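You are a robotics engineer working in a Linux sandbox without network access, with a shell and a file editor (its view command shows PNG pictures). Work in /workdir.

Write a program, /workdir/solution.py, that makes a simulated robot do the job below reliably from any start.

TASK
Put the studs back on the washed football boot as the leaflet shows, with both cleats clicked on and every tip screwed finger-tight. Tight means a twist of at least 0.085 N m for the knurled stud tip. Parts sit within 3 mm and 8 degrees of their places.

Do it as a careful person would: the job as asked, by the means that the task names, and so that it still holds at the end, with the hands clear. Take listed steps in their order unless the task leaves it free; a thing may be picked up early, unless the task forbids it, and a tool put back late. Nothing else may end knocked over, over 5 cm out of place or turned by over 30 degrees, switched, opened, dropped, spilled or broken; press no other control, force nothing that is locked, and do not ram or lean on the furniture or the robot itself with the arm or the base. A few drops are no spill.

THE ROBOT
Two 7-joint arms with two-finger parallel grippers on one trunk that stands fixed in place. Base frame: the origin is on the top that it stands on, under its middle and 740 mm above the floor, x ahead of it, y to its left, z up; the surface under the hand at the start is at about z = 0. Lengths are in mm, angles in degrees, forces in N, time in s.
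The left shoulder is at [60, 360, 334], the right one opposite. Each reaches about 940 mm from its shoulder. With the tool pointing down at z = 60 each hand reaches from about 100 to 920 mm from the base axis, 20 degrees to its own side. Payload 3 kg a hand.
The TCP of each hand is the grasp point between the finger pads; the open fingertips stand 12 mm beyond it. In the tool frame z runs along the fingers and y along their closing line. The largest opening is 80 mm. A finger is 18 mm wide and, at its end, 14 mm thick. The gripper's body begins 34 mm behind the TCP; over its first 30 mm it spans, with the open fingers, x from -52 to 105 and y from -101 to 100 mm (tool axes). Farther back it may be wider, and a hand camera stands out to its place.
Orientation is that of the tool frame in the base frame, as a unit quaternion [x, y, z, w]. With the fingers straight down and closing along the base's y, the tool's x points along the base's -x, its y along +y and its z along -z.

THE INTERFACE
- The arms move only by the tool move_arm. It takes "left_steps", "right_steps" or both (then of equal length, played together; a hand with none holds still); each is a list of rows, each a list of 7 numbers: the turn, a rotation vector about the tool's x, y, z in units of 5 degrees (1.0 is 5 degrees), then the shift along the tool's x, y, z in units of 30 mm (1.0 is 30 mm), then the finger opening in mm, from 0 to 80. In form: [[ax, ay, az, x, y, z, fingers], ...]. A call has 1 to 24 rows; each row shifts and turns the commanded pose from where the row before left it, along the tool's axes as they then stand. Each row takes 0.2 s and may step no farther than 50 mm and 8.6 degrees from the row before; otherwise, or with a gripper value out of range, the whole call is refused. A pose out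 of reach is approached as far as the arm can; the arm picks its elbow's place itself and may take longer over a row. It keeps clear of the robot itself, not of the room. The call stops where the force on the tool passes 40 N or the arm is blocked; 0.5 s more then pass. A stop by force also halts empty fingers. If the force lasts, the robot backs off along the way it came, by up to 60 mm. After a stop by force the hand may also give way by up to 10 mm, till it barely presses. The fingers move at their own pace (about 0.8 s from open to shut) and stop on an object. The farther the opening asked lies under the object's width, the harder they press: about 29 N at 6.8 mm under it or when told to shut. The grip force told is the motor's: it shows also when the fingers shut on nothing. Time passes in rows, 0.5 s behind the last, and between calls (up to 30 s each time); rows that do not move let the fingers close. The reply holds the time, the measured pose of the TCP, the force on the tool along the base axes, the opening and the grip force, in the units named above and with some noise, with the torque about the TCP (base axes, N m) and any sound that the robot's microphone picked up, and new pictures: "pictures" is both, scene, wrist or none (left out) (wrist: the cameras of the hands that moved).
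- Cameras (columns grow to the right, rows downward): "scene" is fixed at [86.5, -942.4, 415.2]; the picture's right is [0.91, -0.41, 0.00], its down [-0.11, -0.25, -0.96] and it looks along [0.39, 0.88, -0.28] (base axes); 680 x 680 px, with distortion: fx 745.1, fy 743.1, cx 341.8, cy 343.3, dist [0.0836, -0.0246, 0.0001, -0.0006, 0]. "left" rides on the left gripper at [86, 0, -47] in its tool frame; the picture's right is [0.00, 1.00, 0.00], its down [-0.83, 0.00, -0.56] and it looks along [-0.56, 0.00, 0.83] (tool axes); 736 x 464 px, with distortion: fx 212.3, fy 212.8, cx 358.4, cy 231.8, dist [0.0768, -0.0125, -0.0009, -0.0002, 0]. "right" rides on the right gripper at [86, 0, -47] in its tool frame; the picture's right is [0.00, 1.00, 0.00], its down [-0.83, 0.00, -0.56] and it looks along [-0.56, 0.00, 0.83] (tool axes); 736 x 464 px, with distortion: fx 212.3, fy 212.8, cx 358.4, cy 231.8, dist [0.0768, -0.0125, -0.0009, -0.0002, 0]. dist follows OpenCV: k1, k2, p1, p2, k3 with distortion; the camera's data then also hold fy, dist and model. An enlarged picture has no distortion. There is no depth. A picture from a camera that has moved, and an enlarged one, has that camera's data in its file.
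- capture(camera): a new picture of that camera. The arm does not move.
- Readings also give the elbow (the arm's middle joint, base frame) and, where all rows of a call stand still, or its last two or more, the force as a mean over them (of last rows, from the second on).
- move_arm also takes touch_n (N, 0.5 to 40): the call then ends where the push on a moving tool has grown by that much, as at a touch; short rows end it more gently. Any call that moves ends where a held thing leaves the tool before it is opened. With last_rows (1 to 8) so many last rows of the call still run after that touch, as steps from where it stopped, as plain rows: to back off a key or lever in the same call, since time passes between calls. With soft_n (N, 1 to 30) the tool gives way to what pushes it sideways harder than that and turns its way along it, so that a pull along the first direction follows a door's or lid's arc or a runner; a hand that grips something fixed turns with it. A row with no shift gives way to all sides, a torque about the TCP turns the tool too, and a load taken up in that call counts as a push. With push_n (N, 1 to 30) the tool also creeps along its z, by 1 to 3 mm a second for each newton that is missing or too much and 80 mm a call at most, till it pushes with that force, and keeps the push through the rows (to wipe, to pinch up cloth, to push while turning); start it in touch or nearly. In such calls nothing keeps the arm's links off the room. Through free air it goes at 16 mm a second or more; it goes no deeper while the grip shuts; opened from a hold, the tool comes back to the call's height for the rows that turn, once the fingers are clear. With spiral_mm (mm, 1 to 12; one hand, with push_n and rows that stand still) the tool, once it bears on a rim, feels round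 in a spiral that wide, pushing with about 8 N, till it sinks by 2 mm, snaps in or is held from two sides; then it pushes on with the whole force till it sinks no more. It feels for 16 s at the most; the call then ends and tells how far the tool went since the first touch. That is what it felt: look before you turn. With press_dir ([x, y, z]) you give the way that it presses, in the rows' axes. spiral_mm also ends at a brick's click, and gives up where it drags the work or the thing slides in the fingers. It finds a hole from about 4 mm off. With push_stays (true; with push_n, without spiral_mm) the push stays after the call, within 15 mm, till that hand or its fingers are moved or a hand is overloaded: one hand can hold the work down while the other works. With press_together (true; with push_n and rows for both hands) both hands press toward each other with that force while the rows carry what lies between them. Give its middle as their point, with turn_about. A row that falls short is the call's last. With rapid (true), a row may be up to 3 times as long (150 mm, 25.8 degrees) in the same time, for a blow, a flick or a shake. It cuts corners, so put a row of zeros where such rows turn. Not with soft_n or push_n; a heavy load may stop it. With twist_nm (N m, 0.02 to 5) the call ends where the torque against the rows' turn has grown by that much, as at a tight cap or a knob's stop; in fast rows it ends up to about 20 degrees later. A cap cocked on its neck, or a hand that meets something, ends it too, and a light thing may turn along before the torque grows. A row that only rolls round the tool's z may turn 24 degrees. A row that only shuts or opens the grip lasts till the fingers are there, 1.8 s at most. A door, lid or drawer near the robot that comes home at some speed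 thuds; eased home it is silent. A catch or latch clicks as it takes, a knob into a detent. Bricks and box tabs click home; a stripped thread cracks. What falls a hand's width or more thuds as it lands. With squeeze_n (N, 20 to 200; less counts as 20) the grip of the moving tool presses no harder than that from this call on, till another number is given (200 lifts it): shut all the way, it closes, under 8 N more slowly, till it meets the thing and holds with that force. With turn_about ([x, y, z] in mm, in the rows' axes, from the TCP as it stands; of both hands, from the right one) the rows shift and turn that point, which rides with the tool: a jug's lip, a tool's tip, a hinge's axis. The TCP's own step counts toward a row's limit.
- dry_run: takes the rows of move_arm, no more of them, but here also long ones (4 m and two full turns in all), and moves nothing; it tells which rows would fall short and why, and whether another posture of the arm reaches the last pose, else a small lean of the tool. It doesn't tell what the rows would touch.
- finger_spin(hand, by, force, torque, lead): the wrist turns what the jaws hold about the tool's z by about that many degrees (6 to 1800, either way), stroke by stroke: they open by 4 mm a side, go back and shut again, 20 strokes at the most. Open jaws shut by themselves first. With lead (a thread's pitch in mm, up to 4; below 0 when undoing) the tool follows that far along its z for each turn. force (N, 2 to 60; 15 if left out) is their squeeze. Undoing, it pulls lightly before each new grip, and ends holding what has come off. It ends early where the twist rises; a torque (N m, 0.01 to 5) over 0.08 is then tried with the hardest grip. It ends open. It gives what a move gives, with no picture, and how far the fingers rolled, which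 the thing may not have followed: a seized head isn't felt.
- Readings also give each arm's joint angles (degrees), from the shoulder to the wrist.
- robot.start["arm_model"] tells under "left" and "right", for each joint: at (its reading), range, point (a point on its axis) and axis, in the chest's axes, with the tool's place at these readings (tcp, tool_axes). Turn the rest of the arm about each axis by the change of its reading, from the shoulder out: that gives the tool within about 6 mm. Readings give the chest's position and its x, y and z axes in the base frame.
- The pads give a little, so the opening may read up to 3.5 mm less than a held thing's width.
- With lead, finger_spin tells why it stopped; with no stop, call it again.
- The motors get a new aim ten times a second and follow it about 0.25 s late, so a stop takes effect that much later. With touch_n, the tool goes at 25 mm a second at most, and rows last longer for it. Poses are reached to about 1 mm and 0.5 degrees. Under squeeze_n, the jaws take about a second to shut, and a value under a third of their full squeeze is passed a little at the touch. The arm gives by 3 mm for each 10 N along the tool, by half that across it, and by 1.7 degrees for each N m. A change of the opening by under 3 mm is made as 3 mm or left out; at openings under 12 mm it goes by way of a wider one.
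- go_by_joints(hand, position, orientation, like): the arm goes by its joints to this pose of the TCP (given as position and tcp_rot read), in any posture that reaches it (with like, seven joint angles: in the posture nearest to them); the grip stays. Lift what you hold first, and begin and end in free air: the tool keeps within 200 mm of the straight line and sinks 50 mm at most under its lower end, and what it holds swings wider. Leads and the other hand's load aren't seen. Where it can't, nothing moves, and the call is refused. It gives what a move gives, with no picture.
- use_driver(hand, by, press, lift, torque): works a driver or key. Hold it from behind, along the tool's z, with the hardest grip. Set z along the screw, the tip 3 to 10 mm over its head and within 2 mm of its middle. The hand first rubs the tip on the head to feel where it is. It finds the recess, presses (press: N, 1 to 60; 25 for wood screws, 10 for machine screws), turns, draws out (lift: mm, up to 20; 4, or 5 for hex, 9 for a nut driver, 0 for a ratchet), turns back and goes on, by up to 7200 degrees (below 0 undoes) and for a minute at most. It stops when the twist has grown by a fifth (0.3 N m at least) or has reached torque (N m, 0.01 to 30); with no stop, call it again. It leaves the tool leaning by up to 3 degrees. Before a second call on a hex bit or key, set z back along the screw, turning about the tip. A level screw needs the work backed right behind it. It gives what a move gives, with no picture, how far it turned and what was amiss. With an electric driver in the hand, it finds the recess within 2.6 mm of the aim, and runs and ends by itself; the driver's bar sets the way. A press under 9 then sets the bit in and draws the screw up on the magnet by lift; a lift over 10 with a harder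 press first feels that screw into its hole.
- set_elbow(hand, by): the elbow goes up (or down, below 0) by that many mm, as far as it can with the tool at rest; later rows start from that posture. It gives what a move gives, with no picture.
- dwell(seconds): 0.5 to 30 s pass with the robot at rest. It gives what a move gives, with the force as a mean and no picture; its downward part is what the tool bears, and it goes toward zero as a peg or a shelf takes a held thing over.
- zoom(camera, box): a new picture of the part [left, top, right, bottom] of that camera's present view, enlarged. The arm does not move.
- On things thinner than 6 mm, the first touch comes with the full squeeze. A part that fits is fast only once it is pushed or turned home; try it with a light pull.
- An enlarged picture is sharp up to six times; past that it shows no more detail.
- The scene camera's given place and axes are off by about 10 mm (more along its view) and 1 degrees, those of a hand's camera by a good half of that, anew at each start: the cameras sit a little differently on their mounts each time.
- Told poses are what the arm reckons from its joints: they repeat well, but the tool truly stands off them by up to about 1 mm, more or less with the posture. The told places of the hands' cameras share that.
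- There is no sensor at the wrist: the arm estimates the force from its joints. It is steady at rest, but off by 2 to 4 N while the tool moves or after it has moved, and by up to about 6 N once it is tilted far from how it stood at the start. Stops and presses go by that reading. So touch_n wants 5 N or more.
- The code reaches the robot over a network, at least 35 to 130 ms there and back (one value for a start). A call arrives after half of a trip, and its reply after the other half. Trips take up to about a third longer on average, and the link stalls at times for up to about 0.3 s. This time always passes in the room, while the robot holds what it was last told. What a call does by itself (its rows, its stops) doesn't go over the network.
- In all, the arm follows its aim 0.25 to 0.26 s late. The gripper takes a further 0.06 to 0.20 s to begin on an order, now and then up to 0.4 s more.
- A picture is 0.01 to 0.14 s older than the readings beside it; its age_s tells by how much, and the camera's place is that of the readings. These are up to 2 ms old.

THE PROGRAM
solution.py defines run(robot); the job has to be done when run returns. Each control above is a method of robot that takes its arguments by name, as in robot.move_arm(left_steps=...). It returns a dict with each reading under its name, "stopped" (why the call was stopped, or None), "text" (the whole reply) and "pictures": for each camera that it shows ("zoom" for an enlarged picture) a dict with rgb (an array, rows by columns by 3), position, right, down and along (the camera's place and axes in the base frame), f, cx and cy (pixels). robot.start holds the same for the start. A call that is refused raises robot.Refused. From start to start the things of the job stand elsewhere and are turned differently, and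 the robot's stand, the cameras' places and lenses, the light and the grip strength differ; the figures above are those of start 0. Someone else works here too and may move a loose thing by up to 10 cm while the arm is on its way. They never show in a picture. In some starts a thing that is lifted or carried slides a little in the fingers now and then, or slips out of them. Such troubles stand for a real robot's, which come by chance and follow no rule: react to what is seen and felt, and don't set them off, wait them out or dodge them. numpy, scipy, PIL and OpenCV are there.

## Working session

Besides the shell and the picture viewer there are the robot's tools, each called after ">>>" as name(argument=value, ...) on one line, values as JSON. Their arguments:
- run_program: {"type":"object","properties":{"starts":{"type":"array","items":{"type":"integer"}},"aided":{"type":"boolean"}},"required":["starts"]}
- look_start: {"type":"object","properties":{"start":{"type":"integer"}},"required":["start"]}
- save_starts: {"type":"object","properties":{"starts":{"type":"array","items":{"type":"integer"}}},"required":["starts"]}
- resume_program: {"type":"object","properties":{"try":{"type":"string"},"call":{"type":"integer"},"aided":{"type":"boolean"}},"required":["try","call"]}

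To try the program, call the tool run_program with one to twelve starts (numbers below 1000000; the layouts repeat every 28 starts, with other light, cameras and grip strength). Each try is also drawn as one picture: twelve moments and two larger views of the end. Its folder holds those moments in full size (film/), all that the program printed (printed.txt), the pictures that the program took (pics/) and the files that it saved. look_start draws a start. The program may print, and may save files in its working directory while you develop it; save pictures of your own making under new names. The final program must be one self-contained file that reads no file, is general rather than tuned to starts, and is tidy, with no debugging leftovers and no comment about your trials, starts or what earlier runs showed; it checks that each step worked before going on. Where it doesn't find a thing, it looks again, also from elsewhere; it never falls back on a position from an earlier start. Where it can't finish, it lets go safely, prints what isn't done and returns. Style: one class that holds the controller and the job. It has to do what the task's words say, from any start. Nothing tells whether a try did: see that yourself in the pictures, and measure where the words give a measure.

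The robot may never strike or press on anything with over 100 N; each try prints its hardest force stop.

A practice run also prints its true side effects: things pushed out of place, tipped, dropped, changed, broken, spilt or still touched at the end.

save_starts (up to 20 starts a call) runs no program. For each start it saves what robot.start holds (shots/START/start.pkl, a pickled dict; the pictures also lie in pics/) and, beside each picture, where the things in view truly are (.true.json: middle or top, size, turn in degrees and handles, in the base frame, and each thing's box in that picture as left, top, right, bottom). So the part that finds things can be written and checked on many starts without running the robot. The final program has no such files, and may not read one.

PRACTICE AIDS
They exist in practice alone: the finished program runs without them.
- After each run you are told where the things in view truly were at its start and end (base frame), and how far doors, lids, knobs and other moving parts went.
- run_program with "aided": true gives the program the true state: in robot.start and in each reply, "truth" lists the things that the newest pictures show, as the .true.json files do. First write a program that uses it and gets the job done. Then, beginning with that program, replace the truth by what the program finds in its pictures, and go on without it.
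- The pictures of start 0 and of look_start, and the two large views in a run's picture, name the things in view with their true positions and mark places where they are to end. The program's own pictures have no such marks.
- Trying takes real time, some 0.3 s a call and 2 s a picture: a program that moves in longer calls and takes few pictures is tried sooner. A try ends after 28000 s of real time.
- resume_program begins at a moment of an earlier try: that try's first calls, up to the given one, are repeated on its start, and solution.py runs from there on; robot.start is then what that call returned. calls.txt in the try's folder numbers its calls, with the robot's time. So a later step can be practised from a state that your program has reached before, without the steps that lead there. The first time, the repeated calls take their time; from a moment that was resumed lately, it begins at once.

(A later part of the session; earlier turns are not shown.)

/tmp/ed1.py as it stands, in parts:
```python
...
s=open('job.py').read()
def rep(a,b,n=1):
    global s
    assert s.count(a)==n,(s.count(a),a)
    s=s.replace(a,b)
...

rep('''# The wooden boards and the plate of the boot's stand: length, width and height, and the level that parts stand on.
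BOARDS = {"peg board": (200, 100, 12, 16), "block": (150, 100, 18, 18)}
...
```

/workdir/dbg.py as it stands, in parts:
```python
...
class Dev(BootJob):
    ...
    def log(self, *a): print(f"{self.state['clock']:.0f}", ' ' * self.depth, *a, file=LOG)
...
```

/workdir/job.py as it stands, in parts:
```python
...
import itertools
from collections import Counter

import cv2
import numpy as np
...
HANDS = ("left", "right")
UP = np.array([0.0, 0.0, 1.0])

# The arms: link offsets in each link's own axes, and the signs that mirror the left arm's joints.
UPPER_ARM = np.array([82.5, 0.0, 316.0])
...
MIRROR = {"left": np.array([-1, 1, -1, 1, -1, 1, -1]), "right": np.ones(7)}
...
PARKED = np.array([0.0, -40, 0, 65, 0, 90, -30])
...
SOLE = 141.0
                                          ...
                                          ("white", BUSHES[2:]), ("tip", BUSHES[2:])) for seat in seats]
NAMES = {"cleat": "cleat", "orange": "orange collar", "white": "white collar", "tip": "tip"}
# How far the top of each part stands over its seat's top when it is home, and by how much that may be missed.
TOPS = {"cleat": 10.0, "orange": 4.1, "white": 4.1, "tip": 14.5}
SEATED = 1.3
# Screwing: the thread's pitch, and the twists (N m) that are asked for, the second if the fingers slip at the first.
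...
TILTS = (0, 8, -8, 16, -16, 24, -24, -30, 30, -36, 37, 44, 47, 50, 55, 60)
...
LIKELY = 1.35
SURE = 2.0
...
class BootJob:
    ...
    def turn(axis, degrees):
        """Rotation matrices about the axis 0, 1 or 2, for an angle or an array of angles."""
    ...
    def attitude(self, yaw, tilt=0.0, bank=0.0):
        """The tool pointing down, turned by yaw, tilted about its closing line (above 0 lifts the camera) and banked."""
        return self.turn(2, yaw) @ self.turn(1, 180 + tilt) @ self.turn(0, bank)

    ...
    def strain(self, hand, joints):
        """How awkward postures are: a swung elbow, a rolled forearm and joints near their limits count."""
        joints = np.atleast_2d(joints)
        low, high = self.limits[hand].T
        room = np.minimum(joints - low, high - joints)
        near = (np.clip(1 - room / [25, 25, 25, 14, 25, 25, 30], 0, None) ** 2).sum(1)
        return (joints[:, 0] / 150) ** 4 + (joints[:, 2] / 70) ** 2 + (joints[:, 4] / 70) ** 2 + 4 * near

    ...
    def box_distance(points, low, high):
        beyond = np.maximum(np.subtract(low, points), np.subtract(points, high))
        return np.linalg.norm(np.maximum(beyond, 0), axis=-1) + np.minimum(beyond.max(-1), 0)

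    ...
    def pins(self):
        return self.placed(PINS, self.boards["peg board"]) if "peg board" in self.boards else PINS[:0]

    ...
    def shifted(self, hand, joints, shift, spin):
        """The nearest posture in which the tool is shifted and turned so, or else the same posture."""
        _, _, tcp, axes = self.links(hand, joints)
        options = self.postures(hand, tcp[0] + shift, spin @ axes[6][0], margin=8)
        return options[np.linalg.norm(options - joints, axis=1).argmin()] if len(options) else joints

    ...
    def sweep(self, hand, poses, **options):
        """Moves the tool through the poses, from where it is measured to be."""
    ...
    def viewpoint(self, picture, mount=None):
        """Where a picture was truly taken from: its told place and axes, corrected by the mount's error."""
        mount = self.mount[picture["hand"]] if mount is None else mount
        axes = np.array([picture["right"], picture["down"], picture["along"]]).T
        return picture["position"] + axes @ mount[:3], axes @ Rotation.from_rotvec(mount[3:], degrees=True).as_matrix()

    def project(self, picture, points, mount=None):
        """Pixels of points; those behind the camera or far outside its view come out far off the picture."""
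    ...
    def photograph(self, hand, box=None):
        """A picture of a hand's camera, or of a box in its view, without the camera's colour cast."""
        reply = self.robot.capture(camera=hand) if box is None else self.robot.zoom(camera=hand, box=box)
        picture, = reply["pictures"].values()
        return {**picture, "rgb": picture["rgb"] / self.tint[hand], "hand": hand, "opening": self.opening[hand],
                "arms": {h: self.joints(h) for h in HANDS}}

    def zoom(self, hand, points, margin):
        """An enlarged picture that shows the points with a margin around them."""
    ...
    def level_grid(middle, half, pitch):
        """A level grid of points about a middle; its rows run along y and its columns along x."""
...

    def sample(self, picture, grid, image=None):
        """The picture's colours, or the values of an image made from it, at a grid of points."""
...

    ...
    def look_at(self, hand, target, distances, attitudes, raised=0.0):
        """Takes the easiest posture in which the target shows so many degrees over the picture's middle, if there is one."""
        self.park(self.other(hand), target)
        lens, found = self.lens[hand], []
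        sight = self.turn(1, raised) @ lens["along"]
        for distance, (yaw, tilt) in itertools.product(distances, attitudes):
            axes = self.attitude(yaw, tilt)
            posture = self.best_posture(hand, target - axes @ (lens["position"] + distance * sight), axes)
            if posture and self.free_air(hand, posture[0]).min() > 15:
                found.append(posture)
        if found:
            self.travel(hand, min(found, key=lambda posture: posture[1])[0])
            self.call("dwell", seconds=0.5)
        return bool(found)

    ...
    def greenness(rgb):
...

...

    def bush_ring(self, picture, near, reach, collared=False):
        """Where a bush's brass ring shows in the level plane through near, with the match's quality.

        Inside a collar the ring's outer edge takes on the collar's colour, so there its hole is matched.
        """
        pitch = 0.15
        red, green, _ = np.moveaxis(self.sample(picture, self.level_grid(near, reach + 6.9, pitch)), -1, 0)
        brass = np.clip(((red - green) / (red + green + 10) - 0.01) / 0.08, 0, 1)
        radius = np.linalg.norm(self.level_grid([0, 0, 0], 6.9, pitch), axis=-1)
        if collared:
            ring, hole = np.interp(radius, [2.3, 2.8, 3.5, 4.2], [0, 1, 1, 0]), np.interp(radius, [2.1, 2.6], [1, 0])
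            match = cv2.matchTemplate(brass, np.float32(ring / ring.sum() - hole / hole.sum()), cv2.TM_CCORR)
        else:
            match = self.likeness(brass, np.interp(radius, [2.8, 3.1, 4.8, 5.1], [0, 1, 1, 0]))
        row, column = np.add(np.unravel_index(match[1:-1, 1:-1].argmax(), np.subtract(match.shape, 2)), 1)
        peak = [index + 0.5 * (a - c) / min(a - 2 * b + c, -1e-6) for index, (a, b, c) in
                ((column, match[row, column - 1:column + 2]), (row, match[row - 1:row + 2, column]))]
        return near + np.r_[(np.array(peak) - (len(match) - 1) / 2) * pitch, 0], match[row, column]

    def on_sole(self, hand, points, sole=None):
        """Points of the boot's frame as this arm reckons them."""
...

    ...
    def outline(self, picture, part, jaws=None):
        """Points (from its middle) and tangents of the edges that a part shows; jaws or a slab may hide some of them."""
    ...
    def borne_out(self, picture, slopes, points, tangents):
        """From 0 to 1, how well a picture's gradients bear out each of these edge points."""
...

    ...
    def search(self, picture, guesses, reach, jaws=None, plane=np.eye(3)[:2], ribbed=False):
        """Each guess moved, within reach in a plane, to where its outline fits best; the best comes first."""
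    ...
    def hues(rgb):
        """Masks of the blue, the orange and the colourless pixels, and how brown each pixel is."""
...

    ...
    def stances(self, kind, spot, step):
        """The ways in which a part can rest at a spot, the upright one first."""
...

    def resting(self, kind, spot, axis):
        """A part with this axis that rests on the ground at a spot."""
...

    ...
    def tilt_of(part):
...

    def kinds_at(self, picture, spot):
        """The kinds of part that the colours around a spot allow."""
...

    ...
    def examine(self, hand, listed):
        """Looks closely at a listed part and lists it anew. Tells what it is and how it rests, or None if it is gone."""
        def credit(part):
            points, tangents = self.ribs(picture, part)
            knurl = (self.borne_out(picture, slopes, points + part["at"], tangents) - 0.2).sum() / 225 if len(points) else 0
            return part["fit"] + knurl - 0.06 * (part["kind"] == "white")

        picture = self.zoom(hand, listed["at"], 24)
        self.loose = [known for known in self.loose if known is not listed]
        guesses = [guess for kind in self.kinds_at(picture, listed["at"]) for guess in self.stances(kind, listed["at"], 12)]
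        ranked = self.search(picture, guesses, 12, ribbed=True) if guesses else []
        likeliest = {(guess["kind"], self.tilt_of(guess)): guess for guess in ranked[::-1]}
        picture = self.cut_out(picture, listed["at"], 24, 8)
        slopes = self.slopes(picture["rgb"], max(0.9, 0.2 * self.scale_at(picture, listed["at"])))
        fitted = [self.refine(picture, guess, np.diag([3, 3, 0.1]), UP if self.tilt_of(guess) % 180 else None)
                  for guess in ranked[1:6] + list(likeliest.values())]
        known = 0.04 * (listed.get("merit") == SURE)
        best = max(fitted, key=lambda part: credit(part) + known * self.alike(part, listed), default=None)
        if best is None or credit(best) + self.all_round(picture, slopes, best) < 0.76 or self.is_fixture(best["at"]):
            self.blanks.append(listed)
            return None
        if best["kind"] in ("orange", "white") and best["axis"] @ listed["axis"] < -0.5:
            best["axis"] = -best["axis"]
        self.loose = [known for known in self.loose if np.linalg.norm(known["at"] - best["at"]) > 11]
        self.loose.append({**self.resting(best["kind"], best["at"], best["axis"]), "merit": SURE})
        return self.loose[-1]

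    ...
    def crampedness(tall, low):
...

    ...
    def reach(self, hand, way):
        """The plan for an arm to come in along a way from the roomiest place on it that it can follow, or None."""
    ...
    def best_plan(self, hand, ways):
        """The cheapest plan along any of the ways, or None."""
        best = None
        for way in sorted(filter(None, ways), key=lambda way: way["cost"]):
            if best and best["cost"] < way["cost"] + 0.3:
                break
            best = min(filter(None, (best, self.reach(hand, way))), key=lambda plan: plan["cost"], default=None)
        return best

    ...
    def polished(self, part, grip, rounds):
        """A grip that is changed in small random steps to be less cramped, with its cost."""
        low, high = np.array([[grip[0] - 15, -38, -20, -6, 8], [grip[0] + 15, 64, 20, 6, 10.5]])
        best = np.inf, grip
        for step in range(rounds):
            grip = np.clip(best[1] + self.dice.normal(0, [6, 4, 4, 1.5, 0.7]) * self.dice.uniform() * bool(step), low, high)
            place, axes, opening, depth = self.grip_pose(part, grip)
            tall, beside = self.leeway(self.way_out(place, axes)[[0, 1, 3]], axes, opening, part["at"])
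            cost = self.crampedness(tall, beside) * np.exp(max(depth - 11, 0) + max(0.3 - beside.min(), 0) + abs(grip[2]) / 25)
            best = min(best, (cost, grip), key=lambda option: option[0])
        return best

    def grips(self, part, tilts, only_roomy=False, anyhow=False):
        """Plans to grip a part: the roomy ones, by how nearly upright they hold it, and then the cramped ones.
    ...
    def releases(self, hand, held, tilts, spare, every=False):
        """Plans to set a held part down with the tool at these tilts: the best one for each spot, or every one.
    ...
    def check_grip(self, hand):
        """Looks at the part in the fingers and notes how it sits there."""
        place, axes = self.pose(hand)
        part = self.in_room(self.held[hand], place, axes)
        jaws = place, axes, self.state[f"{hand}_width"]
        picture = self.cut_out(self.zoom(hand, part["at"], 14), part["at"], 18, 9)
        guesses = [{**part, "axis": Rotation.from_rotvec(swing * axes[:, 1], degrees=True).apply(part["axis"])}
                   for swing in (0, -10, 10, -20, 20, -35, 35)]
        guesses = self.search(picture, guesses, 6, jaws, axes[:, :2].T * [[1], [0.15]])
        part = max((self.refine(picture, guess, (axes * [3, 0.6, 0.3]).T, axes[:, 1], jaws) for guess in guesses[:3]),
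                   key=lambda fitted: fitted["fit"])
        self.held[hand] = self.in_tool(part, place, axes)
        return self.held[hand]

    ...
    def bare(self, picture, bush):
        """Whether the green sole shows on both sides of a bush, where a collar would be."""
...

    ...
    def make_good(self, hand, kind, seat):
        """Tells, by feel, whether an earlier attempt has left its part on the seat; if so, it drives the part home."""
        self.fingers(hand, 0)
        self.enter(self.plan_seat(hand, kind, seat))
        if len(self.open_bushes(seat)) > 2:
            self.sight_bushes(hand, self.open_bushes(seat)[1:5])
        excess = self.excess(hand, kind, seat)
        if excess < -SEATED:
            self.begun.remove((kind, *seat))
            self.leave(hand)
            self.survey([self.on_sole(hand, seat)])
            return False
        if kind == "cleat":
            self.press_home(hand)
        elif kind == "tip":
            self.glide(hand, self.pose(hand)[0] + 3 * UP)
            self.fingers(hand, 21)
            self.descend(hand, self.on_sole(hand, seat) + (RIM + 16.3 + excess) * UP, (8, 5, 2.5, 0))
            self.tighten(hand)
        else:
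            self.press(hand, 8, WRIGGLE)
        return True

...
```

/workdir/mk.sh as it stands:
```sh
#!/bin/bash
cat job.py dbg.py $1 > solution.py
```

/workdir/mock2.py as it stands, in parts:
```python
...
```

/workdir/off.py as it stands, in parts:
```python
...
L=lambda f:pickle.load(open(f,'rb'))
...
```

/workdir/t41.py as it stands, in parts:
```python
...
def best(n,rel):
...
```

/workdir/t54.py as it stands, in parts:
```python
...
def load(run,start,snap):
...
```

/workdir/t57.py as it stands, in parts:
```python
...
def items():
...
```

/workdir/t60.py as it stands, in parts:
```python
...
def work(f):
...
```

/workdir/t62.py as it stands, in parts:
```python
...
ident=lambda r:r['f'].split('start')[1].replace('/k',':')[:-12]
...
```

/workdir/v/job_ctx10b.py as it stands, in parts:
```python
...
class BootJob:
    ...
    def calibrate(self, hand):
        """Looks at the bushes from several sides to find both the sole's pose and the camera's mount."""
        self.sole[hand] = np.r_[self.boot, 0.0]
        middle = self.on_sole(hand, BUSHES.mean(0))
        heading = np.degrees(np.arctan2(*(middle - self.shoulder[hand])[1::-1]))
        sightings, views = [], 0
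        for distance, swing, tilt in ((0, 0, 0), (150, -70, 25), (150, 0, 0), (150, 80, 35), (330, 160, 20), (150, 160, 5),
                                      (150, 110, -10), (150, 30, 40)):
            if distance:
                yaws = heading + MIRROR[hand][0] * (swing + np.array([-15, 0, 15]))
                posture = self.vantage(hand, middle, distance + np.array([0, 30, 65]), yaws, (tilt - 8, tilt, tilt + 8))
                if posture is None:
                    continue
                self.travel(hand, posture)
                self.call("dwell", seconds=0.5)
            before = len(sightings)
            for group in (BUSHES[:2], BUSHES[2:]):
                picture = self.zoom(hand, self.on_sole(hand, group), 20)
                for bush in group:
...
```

```bash
cd /workdir && cat > t66.py <<'E'
from t54 import *
import re
out=[]
for lg in sorted(glob.glob('runs/04[236]_*/log.txt')):
    Ls=open(lg).read().split('\n'); run,start=lg.split('/')[1].split('_start'); j=load(run,int(start),0)
    for i,l in enumerate(Ls):
        m=re.search(r'sight_seat (\w+) \[(.*?)\] -> .* k(\d+) ',l)
        if not m: continue
        seat=np.array(m[2].split(),float)
        if abs(seat[0])<10: continue
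        p=L(lg.replace('log.txt',f'k{int(m[3]):03d}_sight_seat.pkl')); p['rgb']=p['rgb'].astype('f4'); j.mount=p['mount']; bush=p['result']
        away = np.degrees(np.arctan2(*(bush - j.viewpoint(p)[0])[1::-1]))
        flanks = np.array([j.turn(2, away + np.r_[-120:-59:5, 60:121:5]) @ [radius, 0, TOPS["white"]] for radius in (6.7, 7.3, 7.9)])
        g=j.greenness(j.sample(p, bush + flanks)); out.append((p['width']<14,(g>.08).mean(),np.median(g),f'{run}_start{start}:{m[3]}'))
for c in (True,False):
    o=sorted([x for x in out if x[0]==c],key=lambda x:x[1]*(-1 if c else 1)); print('collared' if c else 'bare',len(o),[(round(float(x[1]),2),round(float(x[2]),2),x[3][9:]) for x in o[:8]])
E
OMP_NUM_THREADS=1 python t66.py; cat /tmp/mock15.txt | tr '\n' ';'
```

```text
collared 212 [(0.14, 0.01, '98:66'), (0.13, 0.01, '130:56'), (0.12, 0.03, '110:58'), (0.09, 0.01, '64:41'), (0.09, 0.0, '72:45'), (0.09, -0.06, '110:68'), (0.08, -0.0, '60:42'), (0.08, 0.02, '63:80')]
bare 218 [(0.01, 0.06, '109:36'), (0.68, 0.15, '58:29'), (0.71, 0.29, '65:23'), (0.71, 0.27, '100:36'), (0.73, 0.28, '60:27'), (0.73, 0.29, '64:25'), (0.73, 0.24, '81:33'), (0.73, 0.31, '110:39')]
```

```bash
cd /workdir && cat > /tmp/ed16.py <<'E'
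exec(open('/tmp/ed1.py').read().split("rep('''# The wooden")[0])
rep('''SEATED = 1.3''','''SEATED = 1.6''')
rep('''NAMES = {"cleat"''','''COLLARS = ("orange", "white")
NAMES = {"cleat"''')
rep('''        if best["kind"] in ("orange", "white") and''','''        if best["kind"] in COLLARS and''')
rep('''        """Tells, by feel, whether an earlier attempt has left its part on the seat; if so, it drives the part home."""''',
'''        """Tells whether an earlier attempt has left its part on the seat; if so, it drives the part home.

        It goes by feel; a collar stands so little over its bush that a look helps to decide.
        """''')
rep('''        excess = self.excess(hand, kind, seat)
        if excess < -SEATED:
''','''        bare = kind in COLLARS and self.bare(self.zoom(hand, self.on_sole(hand, seat), 20), self.on_sole(hand, seat))
        excess = self.excess(hand, kind, seat)
        if excess < (-SEATED / 2 if bare else -SEATED):
''')
open('job.py','w').write(s)
E
python /tmp/ed16.py; grep -n '"orange", "white"' job.py; awk 'length>130' job.py | wc -l; awk 'length>125 {print FILENAME": "FNR": "length}' job.py | tr '\n' ' '; grep -B3 -A12 "excess right cleat.*0.8\|excess left cleat.*0.8" runs/046_start117/log.txt | cut -c1-200 | head -40
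```

```text
64:COLLARS = ("orange", "white")
4
job.py: 248: 127 job.py: 311: 128 job.py: 514: 131 job.py: 826: 131 job.py: 853: 126 job.py: 921: 129 job.py: 998: 128 job.py: 1024: 126 job.py: 1036: 131 job.py: 1067: 129 job.py: 1114: 126 job.py: 1168: 133 job.py: 1363: 127 job.py: 1432: 127 job.py: 1460: 126 492    ! move_arm [] stopped in row 1 (right hand): the force on the tool passed its limit at 40 N (the readings are from after the
492   click_on RAISED Trouble('the right hand met something') p[240.4 -75.4 170.3] F[ 1.  -0.5 -2.1] w0.0 g0.0
492  next_step RAISED Trouble('the right hand met something') 
510    excess left cleat [  0.  -27.  147.3] -> 0.8  
510   make_good left cleat [  0.  -27.  147.3] -> True  
515   excess left cleat [  0.  -27.  147.3] -> 0.7  
516  next_step  -> None DONE boot[239.3 -48.5  -0.2] 
516   plan_fetch 1 <l [177 -30   0   2   9] c1.4 (cleat [306.9 -50.8   7. ] [-1.0, 0.05, 0.0] 2.00)> cpu14
547   examine left -> (cleat [306.9 -50.4   7. ] [-0.99, 0.15, 0.0] 2.00) k19 w21.0  
554     descend [ 0.4 -0.7 -0.2] 
557    check_grip left -> (cleat [-1.7 -0.7 10.7] [-0.89, -0.0, 0.45] 0.70) k20 w12.6  
576   put_aside left left -> None <l [] c1.8 (cleat [520.  151.5   7. ] [0.77, 0.64, 0.0] 2.00)> 
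576   plan_fetch 1 <l [40 37  0 -2  9] c1.8 (cleat [520.  151.5   7. ] [0.77, 0.64, 0.0] 2.00)> 
592   examine left -> (cleat [520.5 154.    6.8] [0.69, 0.61, -0.39] 2.00) k21 w20.6  
593   plan_fetch 1 <l [41 37  0 -2  9] c1.7 (cleat [520.5 154.    6.8] [0.69, 0.61, -0.39] 2.00)> 
604   examine left -> (cleat [520.6 154.4   6.8] [0.69, 0.6, -0.39] 2.00) k22 w20.6  
```

```bash
cd /workdir && cat > /tmp/ed17.py <<'E'
exec(open('/tmp/ed1.py').read().split("rep('''# The wooden")[0])
for n,l in enumerate(s.split('\n'),1):
    if len(l)>120: print(n,len(l),end='; ')
E
python /tmp/ed17.py; sleep 560; cat /tmp/mock15.txt | tr '\n' ';'
```

```text
42 121; 158 121; 248 127; 311 128; 396 125; 422 121; 487 122; 492 121; 514 131; 551 125; 590 125; 622 124; 623 122; 689 125; 750 122; 824 123; 826 131; 853 126; 857 125; 864 121; 921 129; 942 121; 946 123; 998 128; 1024 126; 1028 124; 1036 131; 1067 129; 1104 125; 1114 126; 1123 123; 1168 133; 1172 121; 1175 124; 1180 124; 1300 121; 1360 124; 1363 127; 1374 123; 1382 123; 1387 124; 1399 125; 1432 127; 1444 121; 1460 126; 1473 122; 1486 123; 1577 122; 1598 124; 1616 121; 
```

```bash
cd /workdir && (LIM=900 python mock2.py 18 1 25 10 23 14 26 16 5 11 0 2 3 4 6 7 8 9 12 13 15 17 19 20 21 22 24 27 > /tmp/mock15.txt 2>&1 &) ; sleep 5; awk 'length>120 {print FNR":"$0}' job.py
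```

```text
42:# The wooden boards and the plate of the boot's stand (length, width, height), and the shoulders of the peg board's pins.
158:        """The tool pointing down, turned by yaw, tilted about its closing line (above 0 lifts the camera) and banked."""
248:        flange = [[45 * np.cos(a), 45 * np.sin(a), z] for a in np.radians(range(0, 360, 20)) for z in (-107, -125, -143, -160)]
311:        found[found < 30] = np.maximum(found[found < 30], np.minimum(body, self.box_distance(near, [-10, 49, 0], [10, 81, 60])))
396:        """The least distances of the arm's links, in each posture, to the room, its own base, its hand and the other arm."""
422:        """For each posture on a journey, all the clearances of hand, load and arm; the last is that to the other arm."""
487:                    aim = self.shifted(hand, ends[side], [0, 80, 80, 200, 200][step] * UP, np.eye(3)) if step else ends[0]
492:                    aim = joints + dice.normal(0, dice.choice([6, 15, 30]), 7) + dice.uniform(0, 0.6) * (PARKED - joints)
514:        return [joints for start, end, count in zip(nodes, nodes[1:], counts) for joints in np.linspace(start, end, count + 1)[1:]]
551:        self.sweep(hand, [(here + share * (place - here), now @ Rotation.from_rotvec(share * spin, degrees=True).as_matrix())
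590:            goal = options[np.argmin(self.strain(hand, options) + np.linalg.norm(options - self.joints(hand), axis=1) / 100)]
622:            flat = flat * (1 + k1 * square + k2 * square ** 2 + 2 * np.clip(flat, -2, 2) @ [[p2], [p1]]) + square * [p2, p1]
623:        return np.clip(flat * [picture["f"], picture.get("fy", picture["f"])] + [picture["cx"], picture["cy"]], -9e3, 9e3)
689:        """Takes the easiest posture in which the target shows so many degrees over the picture's middle, if there is one."""
750:            for shift in itertools.product(range(-ahead, ahead + 1, pitch), [0], np.arange(-swing, swing + 1, pitch / 3)):
824:        for distance, swing, tilt in ((0, 0, 0), (150, -70, 25), (150, 0, 0), (150, 80, 35), (330, 160, 20), (150, 160, 5),
826:            attitudes = itertools.product(heading + MIRROR[hand][0] * (swing + np.array([-15, 0, 15])), (tilt - 8, tilt, tilt + 8))
853:            seen = [(self.project(picture, self.on_sole(hand, bush, sole) + wobble[view], mount) - pixel) * 170 / picture["f"]
857:        fit = least_squares(misses, np.r_[self.mount[hand], self.sole[hand], np.zeros(3 * views)], loss="soft_l1", f_scale=2)
864:        """Points (from its middle) and tangents of the edges that a part shows; jaws or a slab may hide some of them."""
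921:        rgb = cv2.warpAffine(rgb, np.array([[1, 0, -left], [0, 1, -top]]), (2 * half, 2 * half), borderMode=cv2.BORDER_REPLICATE)
942:        across, down = (cv2.remap(slope, pixels[None].astype(np.float32), None, cv2.INTER_LINEAR)[0] for slope in slopes)
946:        """From 0 to 1, how well a part's outline shows in its weaker directions, for the contrast that the picture has."""
998:            points, tangents = np.array(self.outline(picture, {**part, "at": middle, "axis": spin @ part["axis"]}, jaws)) @ spin
1024:                return [self.photograph(hand, [left, top, left + 250, top + 157]) for top in (24, 165) for left in (121, 355)]
1028:        """Notes the poses of the boards that the pictures show in full. Glare makes wood pale, so several shades are tried.
1036:            brown = sum(shown * np.minimum(*(self.hues(self.sample(picture, grid + level * UP))["brown"] for level in (0, height)))
1067:        grid, shown = (whole[max(top - 15, 0):top + height + 15, max(left - 15, 0):left + width + 15] for whole in (grid, shown))
1104:        shares = {name: mask.mean() for name, mask in self.hues(self.sample(picture, self.level_grid(spot, 8, 0.6))).items()}
1114:        """The parts that a picture from high above shows on a grid. It can't tell how they rest, so they count as upright."""
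1123:                best = max(self.search(picture, guesses, 10), key=lambda part: part["fit"] - self.tilt_of(part) % 180 / 900
1168:            if self.look_at(hand, part["at"], (190, 280), attitudes) and (self.examine(hand, part) or part.get("merit", 0) < LIKELY):
1172:        """Looks closely at a listed part and lists it anew. Tells what it is and how it rests, or None if it is gone."""
1175:            knurl = (self.borne_out(picture, slopes, points + part["at"], tangents) - 0.2).sum() / 225 if len(points) else 0
1180:        guesses = [guess for kind in self.kinds_at(picture, listed["at"]) for guess in self.stances(kind, listed["at"], 12)]
1300:        """Lowers the tool toward a place till it touches, in steps that each trim what the joints' friction has left."""
1360:            grip = np.clip(best[1] + self.dice.normal(0, [6, 4, 4, 1.5, 0.7]) * self.dice.uniform() * bool(step), low, high)
1363:            cost = self.crampedness(tall, beside) * np.exp(max(depth - 11, 0) + max(0.3 - beside.min(), 0) + abs(grip[2]) / 25)
1374:            groups = [[(yaw, tilt, 0, np.clip(-tilt / 6, -2, 2), 9)] for yaw in (heading, heading + 180) for tilt in tilts]
1382:            plans = sorted(filter(None, (self.best_plan(hand, ways) for hand in self.sole)), key=lambda plan: plan["cost"])
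1387:            for _, grip in sorted((self.polished(part, grip, 1) for group in groups for grip in group), key=lambda o: o[0]):
1399:        plan = min(filter(None, (self.best_plan(hand, ways) for hand in hands)), key=lambda plan: plan["cost"], default=None)
1432:                ways.append(way and {**way, "floor": floor, "part": {**self.resting(held["kind"], spot, axis), "merit": SURE}})
1444:            plans = self.releases(hand, held, [tilt for tilt in lean - np.sign(lean) * slacks if -52 < tilt < 62], spare)
1460:        """The plan for a straight grip on one of the parts, else for a grip that leads to one, else for any grip, or None."""
1473:        return next((plan for part in parts if self.tilt_of(part) for plan in self.grips(part, TILTS, anyhow=True)), None)
1486:            urgent = [part for part in wanted if part["at"][2] > SOLE or not any(self.grips(part, TILTS, only_roomy=True))]
1577:            plan = self.reach(hand, {"places": places, "axes": self.attitude(yaw), "room": places[:, 2] - 190, "cost": 0})
1598:        rings = [(bush, *self.bush_ring(picture, self.on_sole(hand, bush), 9, tuple(bush) in self.done)) for bush in bushes]
1616:        if tuple(seat) in self.done and tuple(seat) not in self.doubted and self.bare(picture, self.on_sole(hand, seat)):
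```

```bash
cd /workdir && cp job.py v/job_ed16.py && cat > /tmp/ed18.py <<'E'
L=open('job.py').read().split('\n')
N={
42:"# The wooden boards and the plate of the boot's stand (length, width, height), and the shoulders of the board's pins.",
158:'        """The tool pointing down, turned by yaw, tilted about its closing line (above 0 lifts the camera), banked."""',
248:'''        flange = [[45 * np.cos(a), 45 * np.sin(a), z]
                  for a in np.radians(range(0, 360, 20)) for z in (-107, -125, -143, -160)]''',
311:'''        post = self.box_distance(near, [-10, 49, 0], [10, 81, 60])
        found[found < 30] = np.maximum(found[found < 30], np.minimum(body, post))''',
396:'''        """The arm's least distances, in each posture, to the room, its own base, its hand and the other arm."""''',
422:'''        """For each posture on a journey, the clearances of hand, load and arm; the last is that to the other arm."""''',
487:'''                    lift = [0, 80, 80, 200, 200][step] * UP
                    aim = self.shifted(hand, ends[side], lift, np.eye(3)) if step else ends[0]''',
492:'''                    aim = joints + dice.normal(0, dice.choice([6, 15, 30]), 7)
                    aim += dice.uniform(0, 0.6) * (PARKED - joints)''',
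514:'''        return [joints for start, end, count in zip(nodes, nodes[1:], counts)
                for joints in np.linspace(start, end, count + 1)[1:]]''',
551:'''        self.sweep(hand, [(here + share * (place - here),
                           now @ Rotation.from_rotvec(share * spin, degrees=True).as_matrix())''',
590:'''            costs = self.strain(hand, options) + np.linalg.norm(options - self.joints(hand), axis=1) / 100
            goal = options[costs.argmin()]''',
622:'''            stretch = 1 + k1 * square + k2 * square ** 2 + 2 * np.clip(flat, -2, 2) @ [[p2], [p1]]
            flat = flat * stretch + square * [p2, p1]''',
623:'''        pixels = flat * [picture["f"], picture.get("fy", picture["f"])] + [picture["cx"], picture["cy"]]
        return np.clip(pixels, -9e3, 9e3)''',
689:'''        """Takes the easiest posture, if any, in which the target shows so many degrees over the picture's middle."""''',
750:'''            swings = np.arange(-swing, swing + 1, pitch / 3)
            for shift in itertools.product(range(-ahead, ahead + 1, pitch), [0], swings):''',
824:'''        for distance, swing, tilt in ((0, 0, 0), (150, -70, 25), (150, 0, 0), (150, 80, 35), (330, 160, 20),''',
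825:'''                                      (150, 160, 5), (150, 110, -10), (150, 30, 40)):''',
826:'''            yaws = heading + MIRROR[hand][0] * (swing + np.array([-15, 0, 15]))
            attitudes = itertools.product(yaws, (tilt - 8, tilt, tilt + 8))''',
853:'''            seen = [(self.project(picture, self.on_sole(hand, bush, sole) + wobble[view], mount) - pixel)
                    * 170 / picture["f"] for picture, bush, pixel, view in sightings]''',
854:None,
857:'''        first = np.r_[self.mount[hand], self.sole[hand], np.zeros(3 * views)]
        fit = least_squares(misses, first, loss="soft_l1", f_scale=2)''',
864:'''        """Points (from its middle) and tangents of the edges that a part shows; jaws or a slab may hide some."""''',
921:'''        rgb = cv2.warpAffine(rgb, np.array([[1, 0, -left], [0, 1, -top]]), (2 * half, 2 * half),
                             borderMode=cv2.BORDER_REPLICATE)''',
942:'''        across, down = (cv2.remap(slope, np.float32([pixels]), None, cv2.INTER_LINEAR)[0] for slope in slopes)''',
946:'''        """From 0 to 1, how well a part's outline shows in its weaker directions, given the picture's contrast."""''',
998:'''            moved = {**part, "at": middle, "axis": spin @ part["axis"]}
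            points, tangents = np.array(self.outline(picture, moved, jaws)) @ spin''',
1024:'''                return [self.photograph(hand, [left, top, left + 250, top + 157])
                        for top in (24, 165) for left in (121, 355)]''',
1028:'''        """Notes the poses of the boards that show in full. Glare makes wood pale, so several shades are tried.''',
1036:'''            brown = sum(shown * np.minimum(*(self.hues(self.sample(picture, grid + level * UP))["brown"]
                                             for level in (0, height)))''',
1067:'''        window = np.s_[max(top - 15, 0):top + height + 15, max(left - 15, 0):left + width + 15]
        grid, shown = grid[window], shown[window]''',
1104:'''        masks = self.hues(self.sample(picture, self.level_grid(spot, 8, 0.6)))
        shares = {name: mask.mean() for name, mask in masks.items()}''',
1114:'''        """The parts that a picture from high above shows on a grid; until seen closely they count as upright."""''',
1123:'''                best = max(self.search(picture, guesses, 10),
                           key=lambda part: part["fit"] - self.tilt_of(part) % 180 / 900 * (part["kind"] != "tip"))''',
1124:None,
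1168:'''            if self.look_at(hand, part["at"], (190, 280), attitudes) \\
                    and (self.examine(hand, part) or part.get("merit", 0) < LIKELY):''',
1172:'''        """Looks closely at a listed part and lists it anew. Tells what it is and how it rests, or None if gone."""''',
1175:'''            knurl = self.borne_out(picture, slopes, points + part["at"], tangents) - 0.2 if len(points) else []''',
1176:'''            return part["fit"] + np.sum(knurl) / 225 - 0.06 * (part["kind"] == "white")''',
1180:'''        guesses = [guess for kind in self.kinds_at(picture, listed["at"])
                   for guess in self.stances(kind, listed["at"], 12)]''',
1300:'''        """Lowers the tool toward a place till it touches, in steps that each trim what the joints' friction left."""''',
1360:'''            change = self.dice.normal(0, [6, 4, 4, 1.5, 0.7]) * self.dice.uniform() * bool(step)
            grip = np.clip(best[1] + change, low, high)''',
1363:'''            flaws = max(depth - 11, 0) + max(0.3 - beside.min(), 0) + abs(grip[2]) / 25
            cost = self.crampedness(tall, beside) * np.exp(flaws)''',
1374:'''            groups = [[(yaw, tilt, 0, np.clip(-tilt / 6, -2, 2), 9)]
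                      for yaw in (heading, heading + 180) for tilt in tilts]''',
1382:'''            plans = sorted(filter(None, (self.best_plan(hand, ways) for hand in self.sole)), key=COST)''',
1387:'''            rated = [self.polished(part, grip, 1) for group in groups for grip in group]
            for _, grip in sorted(rated, key=itemgetter(0)):''',
1399:'''        plan = min(filter(None, (self.best_plan(hand, ways) for hand in hands)), key=COST, default=None)''',
1432:'''                rested = {**self.resting(held["kind"], spot, axis), "merit": SURE}
                ways.append(way and {**way, "floor": floor, "part": rested})''',
1444:'''            tilts = [tilt for tilt in lean - np.sign(lean) * slacks if -52 < tilt < 62]
            plans = self.releases(hand, held, tilts, spare)''',
1460:'''        """The plan for a straight grip on one of the parts, else for one that leads to it, else for any, or None."""''',
1473:'''        anyhow = (plan for part in parts if self.tilt_of(part) for plan in self.grips(part, TILTS, anyhow=True))
        return next(anyhow, None)''',
1486:'''            urgent = [part for part in wanted
                      if part["at"][2] > SOLE or not any(self.grips(part, TILTS, only_roomy=True))]''',
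1577:'''            way = {"places": places, "axes": self.attitude(yaw), "room": places[:, 2] - 190, "cost": 0}
            plan = self.reach(hand, way)''',
1598:'''        rings = [(bush, *self.bush_ring(picture, self.on_sole(hand, bush), 9, tuple(bush) in self.done))
                 for bush in bushes]''',
1616:'''        if tuple(seat) in self.done.keys() - self.doubted and self.bare(picture, self.on_sole(hand, seat)):''',
}
for k in (825,854,1124,1176): print(k,L[k-1])
s='\n'.join(x for x in (N.get(i+1,l) for i,l in enumerate(L)) if x is not None)
s=s.replace('key=lambda plan: plan["cost"]','key=COST').replace('key=lambda way: way["cost"]','key=COST')
s=s.replace('key=lambda option: option[0]','key=itemgetter(0)').replace('key=lambda posture: posture[1]','key=itemgetter(1)').replace('key=lambda fitted: fitted["fit"]','key=itemgetter("fit")')
s=s.replace('from collections import Counter\n','from collections import Counter\nfrom operator import itemgetter\n').replace('UP = np.array([0.0, 0.0, 1.0])\n','UP = np.array([0.0, 0.0, 1.0])\nCOST = itemgetter("cost")\n')
open('job.py','w').write(s)
E
python /tmp/ed18.py; awk 'length>120 {print FNR":"$0}' job.py; python -c "import job"; grep -n "def refine" -A26 job.py | grep -n "moved"; grep -n "def search" -A26 job.py | head -3; OMP_NUM_THREADS=1 python - <<'E'
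from t60 import *
from t62 import ident
rs=L('/tmp/ex_old.pkl')
for r in rs[5::60]+[x for x in rs if ident(x) in('114:006','114:005','122:047')]:
    n=work(r['f']); print(ident(r),'%.3f %.3f'%(r.get('credit',0),n.get('credit',0)),r['new'] is not None,n['new'] is not None,end=' | ')
E
```

```text
825                                       (150, 110, -10), (150, 30, 40)):
854                     for picture, bush, pixel, view in sightings]
1124                            * (part["kind"] != "tip"))
1176             return part["fit"] + knurl - 0.06 * (part["kind"] == "white")
16:1013-            moved = {**part, "at": middle, "axis": spin @ part["axis"]}
17:1014-            points, tangents = np.array(self.outline(picture, moved, jaws)) @ spin
971:    def search(self, picture, guesses, reach, jaws=None, plane=np.eye(3)[:2], ribbed=False):
972-        """Each guess moved, within reach in a plane, to where its outline fits best; the best comes first."""
973-        shifts = self.level_grid([0, 0, 0], reach, 0.35).reshape(-1, 3)[:, :2]
58:015 0.659 0.659 True True | 60:048 0.617 0.617 True True | 64:046 0.734 0.734 True True | 65:089 0.624 0.624 True True | 71:012 0.752 0.752 True True | 73:052 0.673 0.673 True True | 102:011 0.658 0.658 True True | 103:006 0.561 0.561 True True | 105:065 0.636 0.636 True True | 108:038 0.598 0.598 True True | 109:083 0.552 0.552 True True | 111:040 0.659 0.659 True True | 93:009 0.708 0.708 True True | 113:013 0.484 0.484 True True | 114:024 0.299 0.299 False False | 117:006 0.516 0.516 True True | 122:002 0.592 0.592 True True | 123:006 0.609 0.609 True True | 128:003 0.528 0.528 True True | 130:061 0.309 0.309 False False | 135:040 0.649 0.649 True True | 138:021 0.703 0.703 True True | 114:005 0.420 0.420 True False | 114:006 0.364 0.364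 False True | 122:047 0.430 0.430 True False | 
```

```bash
cd /workdir && sleep 575; cat /tmp/mock15.txt | tr '\n' ';'
```

```text
18 cpu113 picks18 st;1 cpu195 picks20 sto;25 cpu226 picks24 st;10 cpu199 picks24 st;23 cpu169 picks22 st;
```

```bash
cd /workdir && sleep 575; cat /tmp/mock15.txt | tr '\n' ';'; python - <<'E'
import glob,pickle,numpy as np
d=[pickle.load(open(f,'rb')) for f in glob.glob('/tmp/carry/*.pkl')]
print(len(d),np.histogram([x['z'] for x in d],[0,150,200,252,280,320,345,400,500,900,2000])[0],np.percentile([x['l'] for x in d],[25,50,75,90,99]))
for x in d:
    if x['z']>345: print(x['n'],x['h'],round(x['z']),round(x['l']),x['q'][x['h']].round(),x['goal'].round())
E
```

```text
18 cpu113 picks18 st;1 cpu195 picks20 sto;25 cpu226 picks24 st;10 cpu199 picks24 st;23 cpu169 picks22 st;14 cpu287 picks21 st;26 cpu218 picks22 st;16 cpu98 picks20 sto;5 cpu190 picks19 sto;11 cpu190 picks21 st;0 cpu118 picks21 sto;2 cpu163 picks20 sto;3 cpu129 picks17 sto;302 [ 16  11 263   2   3   6   0   0   1   0] [ 325.63845599  410.83972943  512.52101229  668.62018932 1321.92358145]
1 left 602 1596 [  62.    2.   10.  168.  -93.   22. -193.] [-47.  29.  47. 152.  -9.  -3. -57.]
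```

```bash
cd /workdir && sed -i 's/^ROUTINGS = .*/ROUTINGS = ((25, 50, 250), (14, 120, 250), (14, 200, 340), (8, 300, 380), (8, 400, np.inf))/' job.py && grep -n "^ROUTINGS" job.py && cp job.py v/job_047.py && ./mk.sh && python -c "import ast;ast.parse(open('solution.py').read())"
```

```text
34:ROUTINGS = ((25, 50, 250), (14, 120, 250), (14, 200, 340), (8, 300, 380), (8, 400, np.inf))
```

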